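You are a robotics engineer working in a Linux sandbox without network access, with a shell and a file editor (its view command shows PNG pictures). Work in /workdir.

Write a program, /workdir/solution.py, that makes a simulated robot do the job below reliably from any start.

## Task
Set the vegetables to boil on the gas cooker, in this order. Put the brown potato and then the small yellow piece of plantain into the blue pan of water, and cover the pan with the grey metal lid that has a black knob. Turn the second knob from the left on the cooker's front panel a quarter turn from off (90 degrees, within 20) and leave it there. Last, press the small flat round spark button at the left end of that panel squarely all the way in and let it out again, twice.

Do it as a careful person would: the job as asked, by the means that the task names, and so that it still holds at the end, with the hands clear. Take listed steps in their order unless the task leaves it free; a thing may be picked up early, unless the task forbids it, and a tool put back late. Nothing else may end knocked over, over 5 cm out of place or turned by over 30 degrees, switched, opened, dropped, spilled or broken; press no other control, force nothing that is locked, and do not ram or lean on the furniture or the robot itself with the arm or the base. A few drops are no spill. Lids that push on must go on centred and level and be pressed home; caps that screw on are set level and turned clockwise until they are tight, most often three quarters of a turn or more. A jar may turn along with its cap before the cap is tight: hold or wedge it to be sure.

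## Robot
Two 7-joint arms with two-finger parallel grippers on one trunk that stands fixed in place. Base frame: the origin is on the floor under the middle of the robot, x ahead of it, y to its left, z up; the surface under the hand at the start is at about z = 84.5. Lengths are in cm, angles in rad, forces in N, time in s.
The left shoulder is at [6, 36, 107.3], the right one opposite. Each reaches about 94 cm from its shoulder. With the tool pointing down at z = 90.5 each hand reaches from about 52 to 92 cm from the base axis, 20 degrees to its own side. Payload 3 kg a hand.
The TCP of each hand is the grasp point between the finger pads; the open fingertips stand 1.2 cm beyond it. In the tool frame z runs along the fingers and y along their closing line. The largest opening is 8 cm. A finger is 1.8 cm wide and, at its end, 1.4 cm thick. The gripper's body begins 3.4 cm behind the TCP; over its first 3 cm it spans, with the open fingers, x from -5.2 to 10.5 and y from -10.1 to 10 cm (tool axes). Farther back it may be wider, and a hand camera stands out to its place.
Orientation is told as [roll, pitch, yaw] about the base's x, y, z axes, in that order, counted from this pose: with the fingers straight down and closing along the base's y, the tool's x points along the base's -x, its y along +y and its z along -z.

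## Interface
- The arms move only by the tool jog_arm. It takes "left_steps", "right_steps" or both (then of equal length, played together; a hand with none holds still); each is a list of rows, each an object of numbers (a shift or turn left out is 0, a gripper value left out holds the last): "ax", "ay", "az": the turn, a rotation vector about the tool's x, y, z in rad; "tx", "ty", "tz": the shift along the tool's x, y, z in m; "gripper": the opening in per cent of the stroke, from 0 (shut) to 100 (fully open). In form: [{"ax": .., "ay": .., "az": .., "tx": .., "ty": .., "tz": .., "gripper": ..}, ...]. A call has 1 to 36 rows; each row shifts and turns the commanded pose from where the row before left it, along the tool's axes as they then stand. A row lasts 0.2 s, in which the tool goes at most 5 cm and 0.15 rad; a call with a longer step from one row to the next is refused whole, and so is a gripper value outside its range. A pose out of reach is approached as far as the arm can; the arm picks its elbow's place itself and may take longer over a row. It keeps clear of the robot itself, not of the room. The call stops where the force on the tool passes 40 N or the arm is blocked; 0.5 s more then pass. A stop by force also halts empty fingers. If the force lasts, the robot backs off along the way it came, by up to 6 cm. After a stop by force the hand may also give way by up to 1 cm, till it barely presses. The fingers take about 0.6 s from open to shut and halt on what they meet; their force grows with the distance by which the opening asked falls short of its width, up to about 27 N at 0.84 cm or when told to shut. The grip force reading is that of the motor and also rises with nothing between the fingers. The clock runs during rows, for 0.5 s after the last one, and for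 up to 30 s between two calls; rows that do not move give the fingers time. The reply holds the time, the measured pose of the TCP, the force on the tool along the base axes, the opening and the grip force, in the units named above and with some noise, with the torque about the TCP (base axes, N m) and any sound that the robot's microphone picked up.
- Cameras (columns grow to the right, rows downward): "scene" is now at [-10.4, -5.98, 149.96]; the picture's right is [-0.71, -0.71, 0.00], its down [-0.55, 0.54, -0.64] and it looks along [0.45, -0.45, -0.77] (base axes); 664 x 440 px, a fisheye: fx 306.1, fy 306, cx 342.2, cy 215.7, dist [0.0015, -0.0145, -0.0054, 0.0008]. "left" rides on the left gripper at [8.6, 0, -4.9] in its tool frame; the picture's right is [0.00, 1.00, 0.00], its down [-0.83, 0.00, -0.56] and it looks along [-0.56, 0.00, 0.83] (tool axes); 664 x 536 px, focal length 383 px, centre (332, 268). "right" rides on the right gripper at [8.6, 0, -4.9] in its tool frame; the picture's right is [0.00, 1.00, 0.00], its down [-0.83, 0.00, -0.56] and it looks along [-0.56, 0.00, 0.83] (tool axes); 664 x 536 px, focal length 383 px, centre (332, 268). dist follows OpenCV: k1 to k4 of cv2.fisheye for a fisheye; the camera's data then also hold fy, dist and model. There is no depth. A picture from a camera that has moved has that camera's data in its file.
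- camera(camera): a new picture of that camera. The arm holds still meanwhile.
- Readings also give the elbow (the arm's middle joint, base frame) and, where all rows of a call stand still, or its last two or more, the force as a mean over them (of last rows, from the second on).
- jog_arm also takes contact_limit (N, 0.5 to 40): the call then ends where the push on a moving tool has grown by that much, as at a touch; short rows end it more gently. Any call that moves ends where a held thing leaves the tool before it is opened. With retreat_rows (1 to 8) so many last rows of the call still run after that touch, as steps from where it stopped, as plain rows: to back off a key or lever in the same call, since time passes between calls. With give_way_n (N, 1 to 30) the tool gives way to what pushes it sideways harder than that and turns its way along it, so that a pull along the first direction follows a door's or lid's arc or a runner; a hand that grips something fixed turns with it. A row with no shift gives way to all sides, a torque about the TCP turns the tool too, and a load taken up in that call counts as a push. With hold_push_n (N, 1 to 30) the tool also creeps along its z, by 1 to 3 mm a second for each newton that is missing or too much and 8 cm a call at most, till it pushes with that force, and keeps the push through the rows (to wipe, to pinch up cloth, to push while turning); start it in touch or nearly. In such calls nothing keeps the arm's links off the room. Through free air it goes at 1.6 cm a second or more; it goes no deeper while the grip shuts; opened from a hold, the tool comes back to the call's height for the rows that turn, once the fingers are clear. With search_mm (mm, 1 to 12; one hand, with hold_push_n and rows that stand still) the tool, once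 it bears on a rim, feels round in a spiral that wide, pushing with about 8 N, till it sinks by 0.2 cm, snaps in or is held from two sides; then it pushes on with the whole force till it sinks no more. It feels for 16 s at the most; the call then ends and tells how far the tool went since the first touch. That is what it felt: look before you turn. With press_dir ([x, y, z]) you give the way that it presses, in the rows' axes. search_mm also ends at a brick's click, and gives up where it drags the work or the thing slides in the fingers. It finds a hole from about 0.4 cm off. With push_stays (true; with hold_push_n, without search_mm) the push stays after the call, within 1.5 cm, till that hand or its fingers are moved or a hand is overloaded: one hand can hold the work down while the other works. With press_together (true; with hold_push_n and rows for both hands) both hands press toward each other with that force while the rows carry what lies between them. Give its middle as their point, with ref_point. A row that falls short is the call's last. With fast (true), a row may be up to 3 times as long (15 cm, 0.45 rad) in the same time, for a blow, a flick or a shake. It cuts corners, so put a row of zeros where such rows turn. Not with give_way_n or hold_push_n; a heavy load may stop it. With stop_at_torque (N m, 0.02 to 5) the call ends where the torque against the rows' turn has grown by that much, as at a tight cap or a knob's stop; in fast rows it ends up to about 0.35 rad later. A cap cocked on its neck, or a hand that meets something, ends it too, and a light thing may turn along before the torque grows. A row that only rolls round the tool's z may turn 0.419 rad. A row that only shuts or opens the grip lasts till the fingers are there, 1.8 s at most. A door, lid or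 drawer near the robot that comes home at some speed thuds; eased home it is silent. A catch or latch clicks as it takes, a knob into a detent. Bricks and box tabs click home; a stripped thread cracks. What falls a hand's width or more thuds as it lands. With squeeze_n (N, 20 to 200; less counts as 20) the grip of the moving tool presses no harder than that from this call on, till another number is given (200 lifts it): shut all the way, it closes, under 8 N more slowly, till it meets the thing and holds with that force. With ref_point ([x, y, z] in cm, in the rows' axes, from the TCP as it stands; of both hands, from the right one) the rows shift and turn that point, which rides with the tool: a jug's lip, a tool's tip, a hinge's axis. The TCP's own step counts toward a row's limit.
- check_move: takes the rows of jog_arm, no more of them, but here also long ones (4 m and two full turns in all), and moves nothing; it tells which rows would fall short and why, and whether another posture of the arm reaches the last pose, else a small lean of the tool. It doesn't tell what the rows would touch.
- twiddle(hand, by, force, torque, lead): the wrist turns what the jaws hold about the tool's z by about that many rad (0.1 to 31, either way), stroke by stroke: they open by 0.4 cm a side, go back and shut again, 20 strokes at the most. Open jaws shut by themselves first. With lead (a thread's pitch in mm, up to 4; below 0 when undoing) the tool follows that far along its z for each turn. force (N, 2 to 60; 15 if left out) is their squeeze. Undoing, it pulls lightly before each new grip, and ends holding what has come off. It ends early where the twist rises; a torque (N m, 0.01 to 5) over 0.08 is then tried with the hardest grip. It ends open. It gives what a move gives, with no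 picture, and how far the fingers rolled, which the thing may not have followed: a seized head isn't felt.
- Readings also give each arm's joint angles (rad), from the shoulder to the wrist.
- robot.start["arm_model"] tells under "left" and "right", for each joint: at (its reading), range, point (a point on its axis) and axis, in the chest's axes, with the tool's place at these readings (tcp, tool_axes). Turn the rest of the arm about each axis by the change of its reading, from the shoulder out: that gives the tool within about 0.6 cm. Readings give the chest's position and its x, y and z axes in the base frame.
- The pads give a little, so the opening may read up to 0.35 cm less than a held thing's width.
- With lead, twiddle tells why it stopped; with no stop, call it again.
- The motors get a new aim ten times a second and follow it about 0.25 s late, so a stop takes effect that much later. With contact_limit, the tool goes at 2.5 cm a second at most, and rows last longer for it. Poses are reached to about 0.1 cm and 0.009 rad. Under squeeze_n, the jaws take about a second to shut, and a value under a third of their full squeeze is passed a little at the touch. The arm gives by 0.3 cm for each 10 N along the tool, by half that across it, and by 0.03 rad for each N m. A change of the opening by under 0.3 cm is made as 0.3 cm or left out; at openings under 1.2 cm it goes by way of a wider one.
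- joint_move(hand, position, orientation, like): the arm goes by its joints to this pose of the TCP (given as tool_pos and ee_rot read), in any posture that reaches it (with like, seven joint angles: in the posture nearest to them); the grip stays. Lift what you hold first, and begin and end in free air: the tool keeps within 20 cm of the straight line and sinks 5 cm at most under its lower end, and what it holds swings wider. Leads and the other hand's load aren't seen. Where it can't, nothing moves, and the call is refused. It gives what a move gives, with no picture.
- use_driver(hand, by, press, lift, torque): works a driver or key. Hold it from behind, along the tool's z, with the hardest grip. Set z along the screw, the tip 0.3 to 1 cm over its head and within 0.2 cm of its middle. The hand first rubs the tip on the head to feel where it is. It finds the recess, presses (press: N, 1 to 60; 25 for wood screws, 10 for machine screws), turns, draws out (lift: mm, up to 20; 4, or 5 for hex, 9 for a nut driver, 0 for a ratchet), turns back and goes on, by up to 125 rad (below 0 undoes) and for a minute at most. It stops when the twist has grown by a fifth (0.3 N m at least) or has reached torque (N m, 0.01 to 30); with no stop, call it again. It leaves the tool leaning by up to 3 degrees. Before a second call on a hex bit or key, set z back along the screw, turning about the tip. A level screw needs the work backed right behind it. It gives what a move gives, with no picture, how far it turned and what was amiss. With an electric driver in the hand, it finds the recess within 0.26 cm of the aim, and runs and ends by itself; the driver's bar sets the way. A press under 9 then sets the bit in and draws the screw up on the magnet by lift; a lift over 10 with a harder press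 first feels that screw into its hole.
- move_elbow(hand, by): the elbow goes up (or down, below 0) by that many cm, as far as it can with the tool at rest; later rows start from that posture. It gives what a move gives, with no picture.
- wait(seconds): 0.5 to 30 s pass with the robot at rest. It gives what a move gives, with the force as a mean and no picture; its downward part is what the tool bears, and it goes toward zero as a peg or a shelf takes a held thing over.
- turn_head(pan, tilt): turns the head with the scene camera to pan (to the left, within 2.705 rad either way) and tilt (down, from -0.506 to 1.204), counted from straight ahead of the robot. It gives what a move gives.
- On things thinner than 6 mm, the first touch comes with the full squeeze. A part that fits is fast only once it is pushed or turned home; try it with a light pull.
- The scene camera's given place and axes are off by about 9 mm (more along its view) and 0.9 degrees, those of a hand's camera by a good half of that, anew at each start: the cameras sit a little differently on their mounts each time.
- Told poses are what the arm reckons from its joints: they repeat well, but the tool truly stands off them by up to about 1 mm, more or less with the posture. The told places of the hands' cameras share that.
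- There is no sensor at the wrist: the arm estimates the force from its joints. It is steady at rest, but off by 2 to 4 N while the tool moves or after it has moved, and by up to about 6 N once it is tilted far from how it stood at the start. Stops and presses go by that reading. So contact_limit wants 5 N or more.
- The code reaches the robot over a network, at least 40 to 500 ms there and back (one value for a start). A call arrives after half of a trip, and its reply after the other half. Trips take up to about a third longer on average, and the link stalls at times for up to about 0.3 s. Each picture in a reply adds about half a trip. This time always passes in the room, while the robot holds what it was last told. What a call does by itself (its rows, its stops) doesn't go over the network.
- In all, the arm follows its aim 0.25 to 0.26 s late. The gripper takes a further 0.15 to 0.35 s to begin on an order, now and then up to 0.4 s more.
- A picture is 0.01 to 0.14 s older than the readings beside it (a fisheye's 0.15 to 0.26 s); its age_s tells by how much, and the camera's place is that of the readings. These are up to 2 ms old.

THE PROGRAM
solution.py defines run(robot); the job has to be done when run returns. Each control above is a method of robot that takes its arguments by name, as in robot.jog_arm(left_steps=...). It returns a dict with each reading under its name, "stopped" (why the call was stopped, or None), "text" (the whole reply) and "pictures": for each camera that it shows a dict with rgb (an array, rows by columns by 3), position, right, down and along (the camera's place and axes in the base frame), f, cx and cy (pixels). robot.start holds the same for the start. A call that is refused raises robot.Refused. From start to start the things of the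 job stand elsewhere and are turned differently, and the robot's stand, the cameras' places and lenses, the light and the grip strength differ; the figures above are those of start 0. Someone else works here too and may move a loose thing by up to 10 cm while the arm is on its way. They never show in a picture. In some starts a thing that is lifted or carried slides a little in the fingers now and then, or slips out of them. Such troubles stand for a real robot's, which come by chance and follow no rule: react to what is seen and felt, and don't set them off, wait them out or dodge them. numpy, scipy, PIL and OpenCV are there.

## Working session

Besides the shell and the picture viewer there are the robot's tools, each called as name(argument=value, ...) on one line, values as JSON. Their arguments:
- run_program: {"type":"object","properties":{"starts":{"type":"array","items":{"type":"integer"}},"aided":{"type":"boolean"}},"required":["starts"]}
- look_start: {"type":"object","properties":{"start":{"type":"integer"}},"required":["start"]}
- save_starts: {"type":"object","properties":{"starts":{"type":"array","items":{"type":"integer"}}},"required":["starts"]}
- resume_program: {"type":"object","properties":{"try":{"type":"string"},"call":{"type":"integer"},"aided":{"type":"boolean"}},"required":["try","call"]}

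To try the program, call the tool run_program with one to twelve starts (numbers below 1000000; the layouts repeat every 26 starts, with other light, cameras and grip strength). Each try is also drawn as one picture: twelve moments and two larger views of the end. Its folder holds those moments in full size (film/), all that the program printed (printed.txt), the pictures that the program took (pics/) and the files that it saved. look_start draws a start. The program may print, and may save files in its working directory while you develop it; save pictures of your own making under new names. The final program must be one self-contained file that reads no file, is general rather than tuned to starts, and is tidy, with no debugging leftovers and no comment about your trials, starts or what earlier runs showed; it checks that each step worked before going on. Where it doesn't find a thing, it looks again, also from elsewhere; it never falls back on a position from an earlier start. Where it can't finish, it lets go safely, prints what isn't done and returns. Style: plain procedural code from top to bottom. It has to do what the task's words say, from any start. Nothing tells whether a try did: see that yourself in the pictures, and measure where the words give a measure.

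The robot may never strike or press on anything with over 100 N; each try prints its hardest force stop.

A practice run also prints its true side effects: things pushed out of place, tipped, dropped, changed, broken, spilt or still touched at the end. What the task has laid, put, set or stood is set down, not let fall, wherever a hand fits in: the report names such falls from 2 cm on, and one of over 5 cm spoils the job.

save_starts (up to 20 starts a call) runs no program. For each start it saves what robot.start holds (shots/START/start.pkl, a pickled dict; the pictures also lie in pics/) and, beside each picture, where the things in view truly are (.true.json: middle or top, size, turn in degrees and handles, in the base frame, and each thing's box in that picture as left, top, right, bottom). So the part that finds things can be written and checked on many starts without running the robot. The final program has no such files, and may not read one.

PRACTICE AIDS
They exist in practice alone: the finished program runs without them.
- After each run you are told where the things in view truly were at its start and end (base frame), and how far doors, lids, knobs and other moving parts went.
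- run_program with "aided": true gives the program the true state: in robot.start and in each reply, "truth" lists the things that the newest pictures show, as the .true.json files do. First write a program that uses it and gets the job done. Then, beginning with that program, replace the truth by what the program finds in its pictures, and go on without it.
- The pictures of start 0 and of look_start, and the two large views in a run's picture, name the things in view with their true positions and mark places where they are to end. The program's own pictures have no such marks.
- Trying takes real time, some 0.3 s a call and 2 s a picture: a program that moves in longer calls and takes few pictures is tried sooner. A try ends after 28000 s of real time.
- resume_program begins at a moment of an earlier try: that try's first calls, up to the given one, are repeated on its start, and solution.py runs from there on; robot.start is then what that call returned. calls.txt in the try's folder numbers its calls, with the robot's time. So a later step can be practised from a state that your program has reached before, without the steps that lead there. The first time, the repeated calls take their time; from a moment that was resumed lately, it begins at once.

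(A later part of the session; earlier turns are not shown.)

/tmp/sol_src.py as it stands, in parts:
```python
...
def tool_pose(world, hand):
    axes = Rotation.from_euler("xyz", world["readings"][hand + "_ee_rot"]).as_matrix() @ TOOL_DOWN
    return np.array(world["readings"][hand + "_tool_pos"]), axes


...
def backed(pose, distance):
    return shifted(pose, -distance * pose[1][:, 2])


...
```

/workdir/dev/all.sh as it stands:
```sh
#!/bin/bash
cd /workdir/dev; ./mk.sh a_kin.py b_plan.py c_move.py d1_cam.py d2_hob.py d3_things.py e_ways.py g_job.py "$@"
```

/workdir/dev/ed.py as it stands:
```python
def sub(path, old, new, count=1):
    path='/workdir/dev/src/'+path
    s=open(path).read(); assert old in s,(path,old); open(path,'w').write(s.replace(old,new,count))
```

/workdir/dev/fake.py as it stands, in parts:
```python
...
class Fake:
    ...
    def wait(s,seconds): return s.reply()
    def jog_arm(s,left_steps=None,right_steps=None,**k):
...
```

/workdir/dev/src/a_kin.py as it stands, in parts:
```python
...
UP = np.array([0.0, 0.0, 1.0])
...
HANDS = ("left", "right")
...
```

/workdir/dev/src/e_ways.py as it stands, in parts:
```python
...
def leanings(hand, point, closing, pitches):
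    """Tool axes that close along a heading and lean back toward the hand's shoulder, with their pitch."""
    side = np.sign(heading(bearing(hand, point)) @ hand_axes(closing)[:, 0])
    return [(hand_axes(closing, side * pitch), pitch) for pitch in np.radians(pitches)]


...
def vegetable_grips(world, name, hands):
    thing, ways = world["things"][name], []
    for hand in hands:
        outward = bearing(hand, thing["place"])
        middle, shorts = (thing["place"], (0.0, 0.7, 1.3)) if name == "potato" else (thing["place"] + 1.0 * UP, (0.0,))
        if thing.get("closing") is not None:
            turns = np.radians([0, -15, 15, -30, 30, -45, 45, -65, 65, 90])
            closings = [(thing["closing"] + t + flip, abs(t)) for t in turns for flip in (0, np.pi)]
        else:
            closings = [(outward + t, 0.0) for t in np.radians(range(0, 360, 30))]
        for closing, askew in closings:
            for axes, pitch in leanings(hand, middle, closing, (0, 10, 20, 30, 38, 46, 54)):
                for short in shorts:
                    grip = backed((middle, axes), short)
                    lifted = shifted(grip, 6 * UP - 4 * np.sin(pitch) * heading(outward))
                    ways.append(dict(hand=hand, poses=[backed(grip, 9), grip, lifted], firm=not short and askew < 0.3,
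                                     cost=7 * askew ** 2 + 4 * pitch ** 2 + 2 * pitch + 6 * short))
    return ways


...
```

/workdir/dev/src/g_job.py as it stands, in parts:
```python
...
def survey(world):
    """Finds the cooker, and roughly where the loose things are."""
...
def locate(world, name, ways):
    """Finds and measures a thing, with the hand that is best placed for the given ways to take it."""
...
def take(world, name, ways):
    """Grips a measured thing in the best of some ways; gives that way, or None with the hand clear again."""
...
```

```bash
cd /workdir/dev; cat ed.py; python - <<'E'
from ed import sub
sub('src/e_ways.py','''        middle, shorts = (thing["place"], (0.0, 0.7, 1.3)) if name == "potato" else (thing["place"] + 1.0 * UP, (0.0,))
''','''        stand_off, shorts = (0.0, (0.0, 0.7, 1.3)) if name == "potato" else (0.9, (0.0,))
''')
sub('src/e_ways.py','leanings(hand, middle, closing, (0, 10, 20, 30, 38, 46, 54))','leanings(hand, thing["place"], closing, (0, 10, 20, 30, 38, 46, 54))')
sub('src/e_ways.py','grip = backed((middle, axes), short)','grip = backed((thing["place"], axes), stand_off + short)')
E
cat > src/x_exp8.py <<'E'
class _Done(Exception): pass
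def close_gently(world, H):
    robot = world["robot"]
    def rd(r): return f"{r[H+'_gripper_width']}/{r[H+'_grip_force']}" + ("!" if r["stopped"] else "")
    def jog(rows, **k): return robot.jog_arm(**{H + "_steps": rows}, **k)
    def g(w): return {"gripper": w / 8 * 100}
    line = [H, "pitch %.0f" % np.degrees(np.arcsin(tool_pose(world, H)[1][2, 0]))]
    for ask in (3.2, 3.2, 3.2, 3.2, 3.0, 3.0, 3.2, 0):
        t = jog([g(6)])["time"]
        if ask == 0: break
        r = jog([g(ask)]); line.append(f"{ask}: {r['time']-t:.1f}s {rd(r)} ({rd(robot.wait(seconds=1.0))});")
    print(*line)
    raise _Done
def run(robot):
    world = {"robot": robot, "readings": robot.start, "random": np.random.default_rng(0),
             "mounts": {hand: [] for hand in HANDS}, "things": {}, "in pan": {}, "parked": set(), "held": None}
    ways = lambda world, name: vegetable_grips(world, name, HANDS)
    try:
        survey(world)
        for _ in range(4):
            locate(world, "plantain", ways)
            take(world, "plantain", ways(world, "plantain"))
    except _Done: pass
E
./all.sh x_exp8.py
```

```text
def sub(path, old, new, count=1):
    path='/workdir/dev/src/'+path
    s=open(path).read(); assert old in s,(path,old); open(path,'w').write(s.replace(old,new,count))Traceback (most recent call last):
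  File "<stdin>", line 2, in <module>
  File "/workdir/dev/ed.py", line 3, in sub
    s=open(path).read(); assert old in s,(path,old); open(path,'w').write(s.replace(old,new,count))
      ~~~~^^^^^^
FileNotFoundError: [Errno 2] No such file or directory: '/workdir/dev/src/src/e_ways.py'
```

run_program(starts=[16,42,68,52,78,104,36,9])

```text
start 16: the program ran to its end; ended at 75 s after 48 calls; force stops 0; side effects: none; picture: runs/049_start16/film.png
truly, at the start (base frame, cm): potato middle [95.9, 27.9, 91.2], turned -65.0 degrees; milk pan middle [82.0, -14.4, 91.9], turned -90.0 degrees; fried plantain piece middle [74.7, 24.4, 89.9], turned 6.0 degrees; pot lid middle [89.5, -31.0, 89.9], turned -90.0 degrees; front left ring knob middle [63.5, -13.7, 79.8], turned to 0.0 degrees (shut 0.0, open 150.0); spark button middle [64.3, 1.6, 79.6], slid to -0.0 (shut 0.0, open 0.3); back right ring knob middle [63.5, -29.7, 79.8], turned to 0.0 degrees (shut 0.0, open 150.0); front right ring knob middle [63.5, -21.7, 79.8], turned to 0.0 degrees (shut 0.0, open 150.0); oven knob middle [63.5, -38.2, 79.8], turned to 0.0 degrees (shut 0.0, open 190.0)
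truly, at the end (base frame, cm): milk pan middle [82.0, -14.4, 91.9], turned -90.0 degrees; fried plantain piece middle [74.8, 24.4, 89.9], turned 6.0 degrees; front left ring knob middle [63.5, -13.7, 79.8], turned to 0.0 degrees (shut 0.0, open 150.0); back left ring knob middle [63.5, -5.7, 79.8], turned to 0.0 degrees (shut 0.0, open 150.0); pan support middle [93.5, -7.4, 86.1], turned -90.0 degrees; dish soap tub middle [116.2, 25.5, 91.8], turned -128.0 degrees; dish sponge middle [116.2, 25.5, 93.8]
truly, parts that move: front left ring knob turns from 0 (shut) to 150 (open) degrees: 0 at the start, 0 to 0 on the way, 0 at the end; spark button slides from 0 (shut) to 3 (open) mm: -0 at the start, -0 to -0 on the way, -0 at the end; back right ring knob turns from 0 (shut) to 150 (open) degrees: 0 at the start, 0 to 0 on the way, 0 at the end; front right ring knob turns from 0 (shut) to 150 (open) degrees: 0 at the start, 0 to 0 on the way, 0 at the end; oven knob turns from 0 (shut) to 190 (open) degrees: 0 at the start, 0 to 0 on the way, 0 at the end; back left ring knob turns from 0 (shut) to 150 (open) degrees: 0 at the start, 0 to 0 on the way, 0 at the end
left pitch -0 3.2: 1.9s 3.36/6.4 (3.36/6.9); 3.2: 1.7s 3.35/7.5 (3.35/6.7); 3.2: 1.9s 3.35/6.7 (3.35/7.1); 3.2: 2.4s 3.35/6.3 (3.35/6.4); 3.0: 1.9s 3.16/5.7 (3.16/6.5); 3.0: 1.7s 3.16/7.4 (3.16/7.1); 3.2: 1.2s 3.28/2.9 (3.29/3.7);

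start 42: the program ran to its end; ended at 67 s after 41 calls; force stops 0; side effects: none; picture: runs/049_start42/film.png
truly, at the start (base frame, cm): potato middle [95.9, 27.9, 91.2], turned -65.0 degrees; milk pan middle [82.0, -14.4, 91.9], turned -90.0 degrees; fried plantain piece middle [74.7, 24.4, 89.9], turned 6.0 degrees; pot lid middle [89.5, -31.0, 89.9], turned -90.0 degrees; front left ring knob middle [63.5, -13.7, 79.8], turned to 0.0 degrees (shut 0.0, open 150.0); spark button middle [64.3, 1.6, 79.6], slid to -0.0 (shut 0.0, open 0.3); back right ring knob middle [63.5, -29.7, 79.8], turned to 0.0 degrees (shut 0.0, open 150.0); front right ring knob middle [63.5, -21.7, 79.8], turned to 0.0 degrees (shut 0.0, open 150.0); oven knob middle [63.5, -38.2, 79.8], turned to 0.0 degrees (shut 0.0, open 190.0)
truly, at the end (base frame, cm): milk pan middle [82.0, -14.4, 91.9], turned -90.0 degrees; fried plantain piece middle [74.7, 24.4, 89.9], turned 6.0 degrees; pot lid middle [89.5, -31.0, 89.9], turned -90.0 degrees; front left ring knob middle [63.5, -13.7, 79.8], turned to 0.0 degrees (shut 0.0, open 150.0); burner cap middle [82.0, -7.4, 86.3], turned -90.0 degrees; back left ring knob middle [63.5, -5.7, 79.8], turned to 0.0 degrees (shut 0.0, open 150.0); pan support middle [93.5, -7.4, 86.1], turned -90.0 degrees; dish soap tub middle [116.2, 25.5, 91.8], turned -128.0 degrees; dish sponge middle [116.2, 25.5, 93.8]
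truly, parts that move: front left ring knob turns from 0 (shut) to 150 (open) degrees: 0 at the start, 0 to 0 on the way, 0 at the end; spark button slides from 0 (shut) to 3 (open) mm: -0 at the start, -0 to -0 on the way, -0 at the end; back right ring knob turns from 0 (shut) to 150 (open) degrees: 0 at the start, 0 to 0 on the way, 0 at the end; front right ring knob turns from 0 (shut) to 150 (open) degrees: 0 at the start, 0 to 0 on the way, 0 at the end; oven knob turns from 0 (shut) to 190 (open) degrees: 0 at the start, 0 to 0 on the way, 0 at the end; back left ring knob turns from 0 (shut) to 150 (open) degrees: 0 at the start, 0 to 0 on the way, 0 at the end
left pitch 0 3.2: 1.3s 3.37/5.6 (3.37/6.2); 3.2: 1.3s 3.34/6.9 (3.34/6.2); 3.2: 1.5s 3.39/5.3 (3.39/5.7); 3.2: 1.4s 3.34/6.2 (3.34/6.4); 3.0: 1.4s 3.19/8.9 (3.19/8.6); 3.0: 1.4s 3.21/8.5 (3.21/7.9); 3.2: 1.3s 3.32/4.2 (3.32/3.5);

start 68: the program ran to its end; ended at 90 s after 59 calls; force stops 0; side effects: none; picture: runs/049_start68/film.png
truly, at the start (base frame, cm): potato middle [95.9, 27.9, 91.2], turned -65.0 degrees; milk pan middle [82.0, -14.4, 91.9], turned -90.0 degrees; fried plantain piece middle [74.7, 24.4, 89.9], turned 6.0 degrees; pot lid middle [89.5, -31.0, 89.9], turned -90.0 degrees; front left ring knob middle [63.5, -13.7, 79.8], turned to 0.0 degrees (shut 0.0, open 150.0); spark button middle [64.3, 1.6, 79.6], slid to -0.0 (shut 0.0, open 0.3)
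truly, at the end (base frame, cm): milk pan middle [82.0, -14.4, 91.9], turned -90.0 degrees; fried plantain piece middle [80.6, 24.1, 89.9], turned 6.0 degrees; front left ring knob middle [63.5, -13.7, 79.8], turned to 0.0 degrees (shut 0.0, open 150.0); burner cap middle [82.0, -7.4, 86.3], turned -90.0 degrees; pan support middle [93.5, -7.4, 86.1], turned -90.0 degrees; dish soap tub middle [116.2, 25.5, 91.8], turned -128.0 degrees; dish sponge middle [116.2, 25.5, 93.8]; back left ring knob middle [63.5, -5.7, 79.8], turned to 0.0 degrees (shut 0.0, open 150.0)
truly, parts that move: front left ring knob turns from 0 (shut) to 150 (open) degrees: 0 at the start, 0 to 0 on the way, 0 at the end; spark button slides from 0 (shut) to 3 (open) mm: -0 at the start, -0 to -0 on the way, -0 at the end; back left ring knob turns from 0 (shut) to 150 (open) degrees: 0 at the start, 0 to 0 on the way, 0 at the end
left pitch -0 3.2: 1.8s 3.36/8.9 (3.36/8.9); 3.2: 1.4s 3.36/8.6 (3.36/8.9); 3.2: 1.3s 3.38/9.0 (3.36/8.7); 3.2: 1.3s 3.38/8.4 (3.38/8.8); 3.0: 2.0s 3.26/11.6 (3.26/11.9); 3.0: 2.0s 3.22/12.1 (3.22/12.3); 3.2: 2.1s 3.32/5.9 (3.32/6.2);

start 52: the program ran to its end; ended at 71 s after 43 calls; force stops 0; side effects: none; picture: runs/049_start52/film.png
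truly, at the start (base frame, cm): potato middle [84.1, -40.8, 91.2], turned 142.0 degrees; milk pan middle [44.3, -57.6, 91.9], turned -135.0 degrees; fried plantain piece middle [63.0, -17.7, 89.9], turned -49.0 degrees; pot lid middle [37.8, -74.6, 89.9], turned -135.0 degrees; front left ring knob middle [31.7, -44.0, 79.8], turned to 0.0 degrees (shut 0.0, open 150.0); spark button middle [43.1, -33.7, 79.6], slid to -0.0 (shut 0.0, open 0.3); burner cap middle [32.5, -69.3, 86.3], turned -135.0 degrees; pan support middle [57.4, -60.7, 86.1], turned -135.0 degrees; pan support middle [40.7, -77.4, 86.1], turned -135.0 degrees; front right ring knob middle [26.0, -49.6, 79.8], turned to 0.0 degrees (shut 0.0, open 150.0)
truly, at the end (base frame, cm): potato middle [84.1, -40.8, 91.2], turned 142.0 degrees; milk pan middle [44.3, -57.6, 91.9], turned -135.0 degrees; fried plantain piece middle [63.2, -17.8, 89.9], turned -49.0 degrees; front left ring knob middle [31.7, -44.0, 79.8], turned to 0.0 degrees (shut 0.0, open 150.0); spark button middle [43.1, -33.7, 79.6], slid to -0.0 (shut 0.0, open 0.3); back left ring knob middle [37.3, -38.3, 79.8], turned to 0.0 degrees (shut 0.0, open 150.0); pan support middle [57.4, -60.7, 86.1], turned -135.0 degrees
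truly, parts that move: front left ring knob turns from 0 (shut) to 150 (open) degrees: 0 at the start, 0 to 0 on the way, 0 at the end; spark button slides from 0 (shut) to 3 (open) mm: -0 at the start, -0 to -0 on the way, -0 at the end; front right ring knob turns from 0 (shut) to 150 (open) degrees: 0 at the start, 0 to 0 on the way, 0 at the end; corner cupboard left door turns from 0 (shut) to 146 (open) degrees: 143 at the start, 143 to 143 on the way, 143 at the end; back left ring knob turns from 0 (shut) to 150 (open) degrees: 0 at the start, 0 to 0 on the way, 0 at the end
right pitch 0 3.2: 1.3s 3.41/6.6 (3.41/7.1); 3.2: 1.3s 3.41/6.3 (3.41/6.1); 3.2: 1.3s 3.41/6.1 (3.41/5.8); 3.2: 1.2s 3.41/6.8 (3.41/6.4); 3.0: 2.0s 3.32/11.6 (3.32/12.5); 3.0: 2.0s 3.32/12.0 (3.32/11.8); 3.2: 1.3s 3.41/5.8 (3.41/6.2);

start 78: the program ran to its end; ended at 77 s after 42 calls; force stops 0; side effects: none; picture: runs/049_start78/film.png
truly, at the start (base frame, cm): potato middle [84.1, -40.8, 91.2], turned 142.0 degrees; milk pan middle [44.3, -57.6, 91.9], turned -135.0 degrees; fried plantain piece middle [63.0, -17.7, 89.9], turned -49.0 degrees; pot lid middle [37.8, -74.6, 89.9], turned -135.0 degrees; front left ring knob middle [31.7, -44.0, 79.8], turned to 0.0 degrees (shut 0.0, open 150.0); spark button middle [43.1, -33.7, 79.6], slid to -0.0 (shut 0.0, open 0.3); burner cap middle [32.5, -69.3, 86.3], turned -135.0 degrees; pan support middle [57.4, -60.7, 86.1], turned -135.0 degrees; pan support middle [40.7, -77.4, 86.1], turned -135.0 degrees
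truly, at the end (base frame, cm): potato middle [84.1, -40.8, 91.2], turned 142.0 degrees; milk pan middle [44.3, -57.6, 91.9], turned -135.0 degrees; fried plantain piece middle [63.0, -17.8, 89.9], turned -50.0 degrees; front left ring knob middle [31.7, -44.0, 79.8], turned to 0.0 degrees (shut 0.0, open 150.0); spark button middle [43.1, -33.7, 79.6], slid to -0.0 (shut 0.0, open 0.3); back left ring knob middle [37.3, -38.3, 79.8], turned to 0.0 degrees (shut 0.0, open 150.0); pan support middle [57.4, -60.7, 86.1], turned -135.0 degrees
truly, parts that move: front left ring knob turns from 0 (shut) to 150 (open) degrees: 0 at the start, 0 to 0 on the way, 0 at the end; spark button slides from 0 (shut) to 3 (open) mm: -0 at the start, -0 to -0 on the way, -0 at the end; back left ring knob turns from 0 (shut) to 150 (open) degrees: 0 at the start, 0 to 0 on the way, 0 at the end
right pitch -0 3.2: 2.2s 3.41/5.9 (3.41/6.4); 3.2: 1.4s 3.35/9.0 (3.38/7.3); 3.2: 1.3s 3.38/9.1 (3.38/8.9); 3.2: 1.4s 3.41/8.9 (3.38/8.9); 3.0: 1.9s 3.32/12.5 (3.32/12.6); 3.0: 2.0s 3.32/11.7 (3.32/12.1); 3.2: 2.2s 3.38/8.0 (3.38/7.8);

start 104: the program ran to its end; ended at 73 s after 43 calls; force stops 0; side effects: none; picture: runs/049_start104/film.png
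truly, at the start (base frame, cm): potato middle [84.1, -40.8, 91.2], turned 142.0 degrees; milk pan middle [44.3, -57.6, 91.9], turned -135.0 degrees; fried plantain piece middle [63.0, -17.7, 89.9], turned -49.0 degrees; pot lid middle [37.8, -74.6, 89.9], turned -135.0 degrees; front left ring knob middle [31.7, -44.0, 79.8], turned to 0.0 degrees (shut 0.0, open 150.0); spark button middle [43.1, -33.7, 79.6], slid to -0.0 (shut 0.0, open 0.3); back left ring knob middle [37.3, -38.3, 79.8], turned to 0.0 degrees (shut 0.0, open 150.0); front right ring knob middle [26.0, -49.6, 79.8], turned to 0.0 degrees (shut 0.0, open 150.0)
truly, at the end (base frame, cm): potato middle [84.1, -40.8, 91.2], turned 142.0 degrees; milk pan middle [44.3, -57.6, 91.9], turned -135.0 degrees; fried plantain piece middle [63.0, -17.7, 89.9], turned -49.0 degrees; front left ring knob middle [31.7, -44.0, 79.8], turned to 0.0 degrees (shut 0.0, open 150.0); spark button middle [43.1, -33.7, 79.6], slid to -0.0 (shut 0.0, open 0.3); back left ring knob middle [37.3, -38.3, 79.8], turned to 0.0 degrees (shut 0.0, open 150.0); pan support middle [57.4, -60.7, 86.1], turned -135.0 degrees
truly, parts that move: front left ring knob turns from 0 (shut) to 150 (open) degrees: 0 at the start, 0 to 0 on the way, 0 at the end; spark button slides from 0 (shut) to 3 (open) mm: -0 at the start, -0 to -0 on the way, -0 at the end; back left ring knob turns from 0 (shut) to 150 (open) degrees: 0 at the start, 0 to 0 on the way, 0 at the end; front right ring knob turns from 0 (shut) to 150 (open) degrees: 0 at the start, 0 to 0 on the way, 0 at the end
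right pitch 0 3.2: 1.4s 3.43/5.8 (3.43/6.1); 3.2: 1.5s 3.43/6.5 (3.43/6.5); 3.2: 1.3s 3.43/6.5 (3.43/6.4); 3.2: 2.0s 3.43/6.9 (3.43/7.0); 3.0: 2.1s 3.35/11.6 (3.35/11.4); 3.0: 1.8s 3.35/11.7 (3.35/11.2); 3.2: 1.3s 3.43/6.6 (3.43/6.5);

start 36: the program ran to its end; ended at 88 s after 44 calls; force stops 0; side effects: plantain piece broken; picture: runs/049_start36/film.png
truly, at the start (base frame, cm): potato middle [61.5, -20.0, 91.2], turned 50.0 degrees; milk pan middle [47.8, -54.0, 91.9], turned -135.0 degrees; fried plantain piece middle [82.7, -39.9, 89.9], turned -54.0 degrees; pot lid middle [41.4, -71.1, 89.9], turned -135.0 degrees; front left ring knob middle [35.2, -40.4, 79.8], turned to 0.0 degrees (shut 0.0, open 150.0); spark button middle [46.6, -30.2, 79.6], slid to -0.0 (shut 0.0, open 0.3); burner cap middle [36.1, -65.8, 86.3], turned -135.0 degrees; pan support middle [60.9, -57.2, 86.1], turned -135.0 degrees; pan support middle [44.2, -73.9, 86.1], turned -135.0 degrees; front right ring knob middle [29.5, -46.1, 79.8], turned to 0.0 degrees (shut 0.0, open 150.0); back left ring knob middle [40.9, -34.8, 79.8], turned to 0.0 degrees (shut 0.0, open 150.0)
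truly, at the end (base frame, cm): potato middle [61.5, -20.0, 91.2], turned 50.0 degrees; milk pan middle [47.8, -54.0, 91.9], turned -135.0 degrees; fried plantain piece middle [82.7, -40.0, 89.9], turned -57.0 degrees; pot lid middle [41.4, -71.1, 89.9], turned -135.0 degrees; front left ring knob middle [35.2, -40.4, 79.8], turned to 0.0 degrees (shut 0.0, open 150.0); spark button middle [46.6, -30.2, 79.6], slid to -0.0 (shut 0.0, open 0.3); dish soap tub middle [100.2, -50.0, 91.8], turned -173.0 degrees; dish sponge middle [100.2, -50.0, 93.8]; pan support middle [60.9, -57.2, 86.1], turned -135.0 degrees; burner cap middle [69.0, -65.3, 86.3], turned -135.0 degrees; back left ring knob middle [40.9, -34.8, 79.8], turned to 0.0 degrees (shut 0.0, open 150.0)
truly, parts that move: front left ring knob turns from 0 (shut) to 150 (open) degrees: 0 at the start, 0 to 0 on the way, 0 at the end; spark button slides from 0 (shut) to 3 (open) mm: -0 at the start, -0 to -0 on the way, -0 at the end; front right ring knob turns from 0 (shut) to 150 (open) degrees: 0 at the start, 0 to 0 on the way, 0 at the end; back left ring knob turns from 0 (shut) to 150 (open) degrees: 0 at the start, 0 to 0 on the way, 0 at the end; microwave door turns from 0 (shut) to 95 (open) degrees: 0 at the start, 0 to 0 on the way, 0 at the end
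right pitch 0 3.2: 1.5s 3.22/32.4 (3.18/0.3); 3.2: 1.5s 3.18/0.4 (3.18/0.5); 3.2: 1.7s 3.22/0.1 (3.22/0.4); 3.2: 5.9s 3.22/0.3 (3.22/0.2); 3.0: 2.0s 2.66/22.3! (3.03/0.3); 3.0: 1.7s 2.89/3.8 (2.89/3.9); 3.2: 1.5s 3.18/0.0 (3.18/0.0);

start 9: the program ran to its end; ended at 93 s after 48 calls; force stops 0; side effects: none; picture: runs/049_start9/film.png
truly, at the start (base frame, cm): potato middle [89.4, 19.6, 91.2], turned 153.0 degrees; milk pan middle [77.0, -19.4, 91.9], turned -90.0 degrees; fried plantain piece middle [72.3, 20.5, 89.9], turned -72.0 degrees; pot lid middle [84.5, -36.0, 89.9], turned -90.0 degrees; front left ring knob middle [58.5, -18.7, 79.8], turned to 0.0 degrees (shut 0.0, open 150.0); spark button middle [59.3, -3.4, 79.6], slid to -0.0 (shut 0.0, open 0.3)
truly, at the end (base frame, cm): milk pan middle [77.0, -19.4, 91.9], turned -90.0 degrees; fried plantain piece middle [72.3, 20.5, 89.9], turned -73.0 degrees; pot lid middle [84.5, -36.0, 89.9], turned -90.0 degrees; front left ring knob middle [58.5, -18.7, 79.8], turned to 0.0 degrees (shut 0.0, open 150.0); back left ring knob middle [58.5, -10.7, 79.8], turned to 0.0 degrees (shut 0.0, open 150.0); pan support middle [88.5, -12.4, 86.1], turned -90.0 degrees; dish soap tub middle [111.2, 20.5, 91.8], turned -128.0 degrees; dish sponge middle [111.2, 20.5, 93.8]; burner cap middle [100.0, -12.4, 86.3], turned -90.0 degrees
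truly, parts that move: front left ring knob turns from 0 (shut) to 150 (open) degrees: 0 at the start, 0 to 0 on the way, 0 at the end; spark button slides from 0 (shut) to 3 (open) mm: -0 at the start, -0 to -0 on the way, -0 at the end; oven knob turns from 0 (shut) to 190 (open) degrees: 0 at the start, 0 to 0 on the way, 0 at the end; back right ring knob turns from 0 (shut) to 150 (open) degrees: 0 at the start, 0 to 0 on the way, 0 at the end; front right ring knob turns from 0 (shut) to 150 (open) degrees: 0 at the start, 0 to 0 on the way, 0 at the end; back left ring knob turns from 0 (shut) to 150 (open) degrees: 0 at the start, 0 to 0 on the way, 0 at the end
left pitch -0 3.2: 2.1s 3.42/7.2 (3.42/7.2); 3.2: 1.5s 3.42/7.3 (3.42/7.9); 3.2: 2.6s 3.42/7.3 (3.42/7.5); 3.2: 2.0s 3.42/7.2 (3.42/7.4); 3.0: 2.2s 3.36/11.0 (3.36/11.0); 3.0: 2.0s 3.31/12.0 (3.31/11.8); 3.2: 1.5s 3.39/7.6 (3.39/6.8);
```

```bash
cd /workdir/dev; cat all.sh; cat ed.py; cat ev.sh; wc -l src/*; ls /workdir; ls /workdir/runs | tail -20
```

```text
#!/bin/bash
cd /workdir/dev; ./mk.sh a_kin.py b_plan.py c_move.py d1_cam.py d2_hob.py d3_things.py e_ways.py g_job.py "$@"
def sub(path, old, new, count=1):
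    path='/workdir/dev/src/'+path
    s=open(path).read(); assert old in s,(path,old); open(path,'w').write(s.replace(old,new,count))
#!/bin/bash
# unusual events of a run
for d in /workdir/runs/$1_start*; do L=$d/log.txt; echo "== $(basename $d) joint $(grep -c ' joint ' $L) pics $(grep -c ' pic ' $L) measures $(grep -c '= measure' $L) takes $(grep -c 'take>set_fingers.*w [0-9.]* 2\|close_gently \[' $L) $(tail -1 $d/printed.txt | cut -c1-80)"; grep "STOP\|REFUSED\|thud\|reach -> None\|measure.* -> None\|sight.* -> None\|read_panel -> None\|-> False\|search>" $L | grep -v "move_lid>carry>jog.*as much as was asked\| joint .*search>" | sed 's/the commanded pose is now.*//; s/stopped in //' | cut -c1-${2:-210} | head -${3:-12}; done
  181 src/a_kin.py
  196 src/b_plan.py
  111 src/c_move.py
   89 src/d1_cam.py
   78 src/d2_hob.py
  142 src/d3_things.py
  173 src/e_ways.py
   45 src/f_truth.py
  405 src/g_job.py
   82 src/x_exp3.py
   12 src/x_exp4.py
   28 src/x_exp5.py
   13 src/x_exp6.py
   20 src/x_exp7.py
   23 src/x_exp8.py
   53 src/z_debug.py
 1651 total
__pycache__
dev
pics
runs
shots
solution.py
start0
view
037_start16
038_start0
039_start16
040_start0
041_start16
042_start0
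043_start16
044_start16
045_start16
046_start0
047_start16
048_start16
049_start104
049_start16
049_start36
049_start42
049_start52
049_start68
049_start78
049_start9
```

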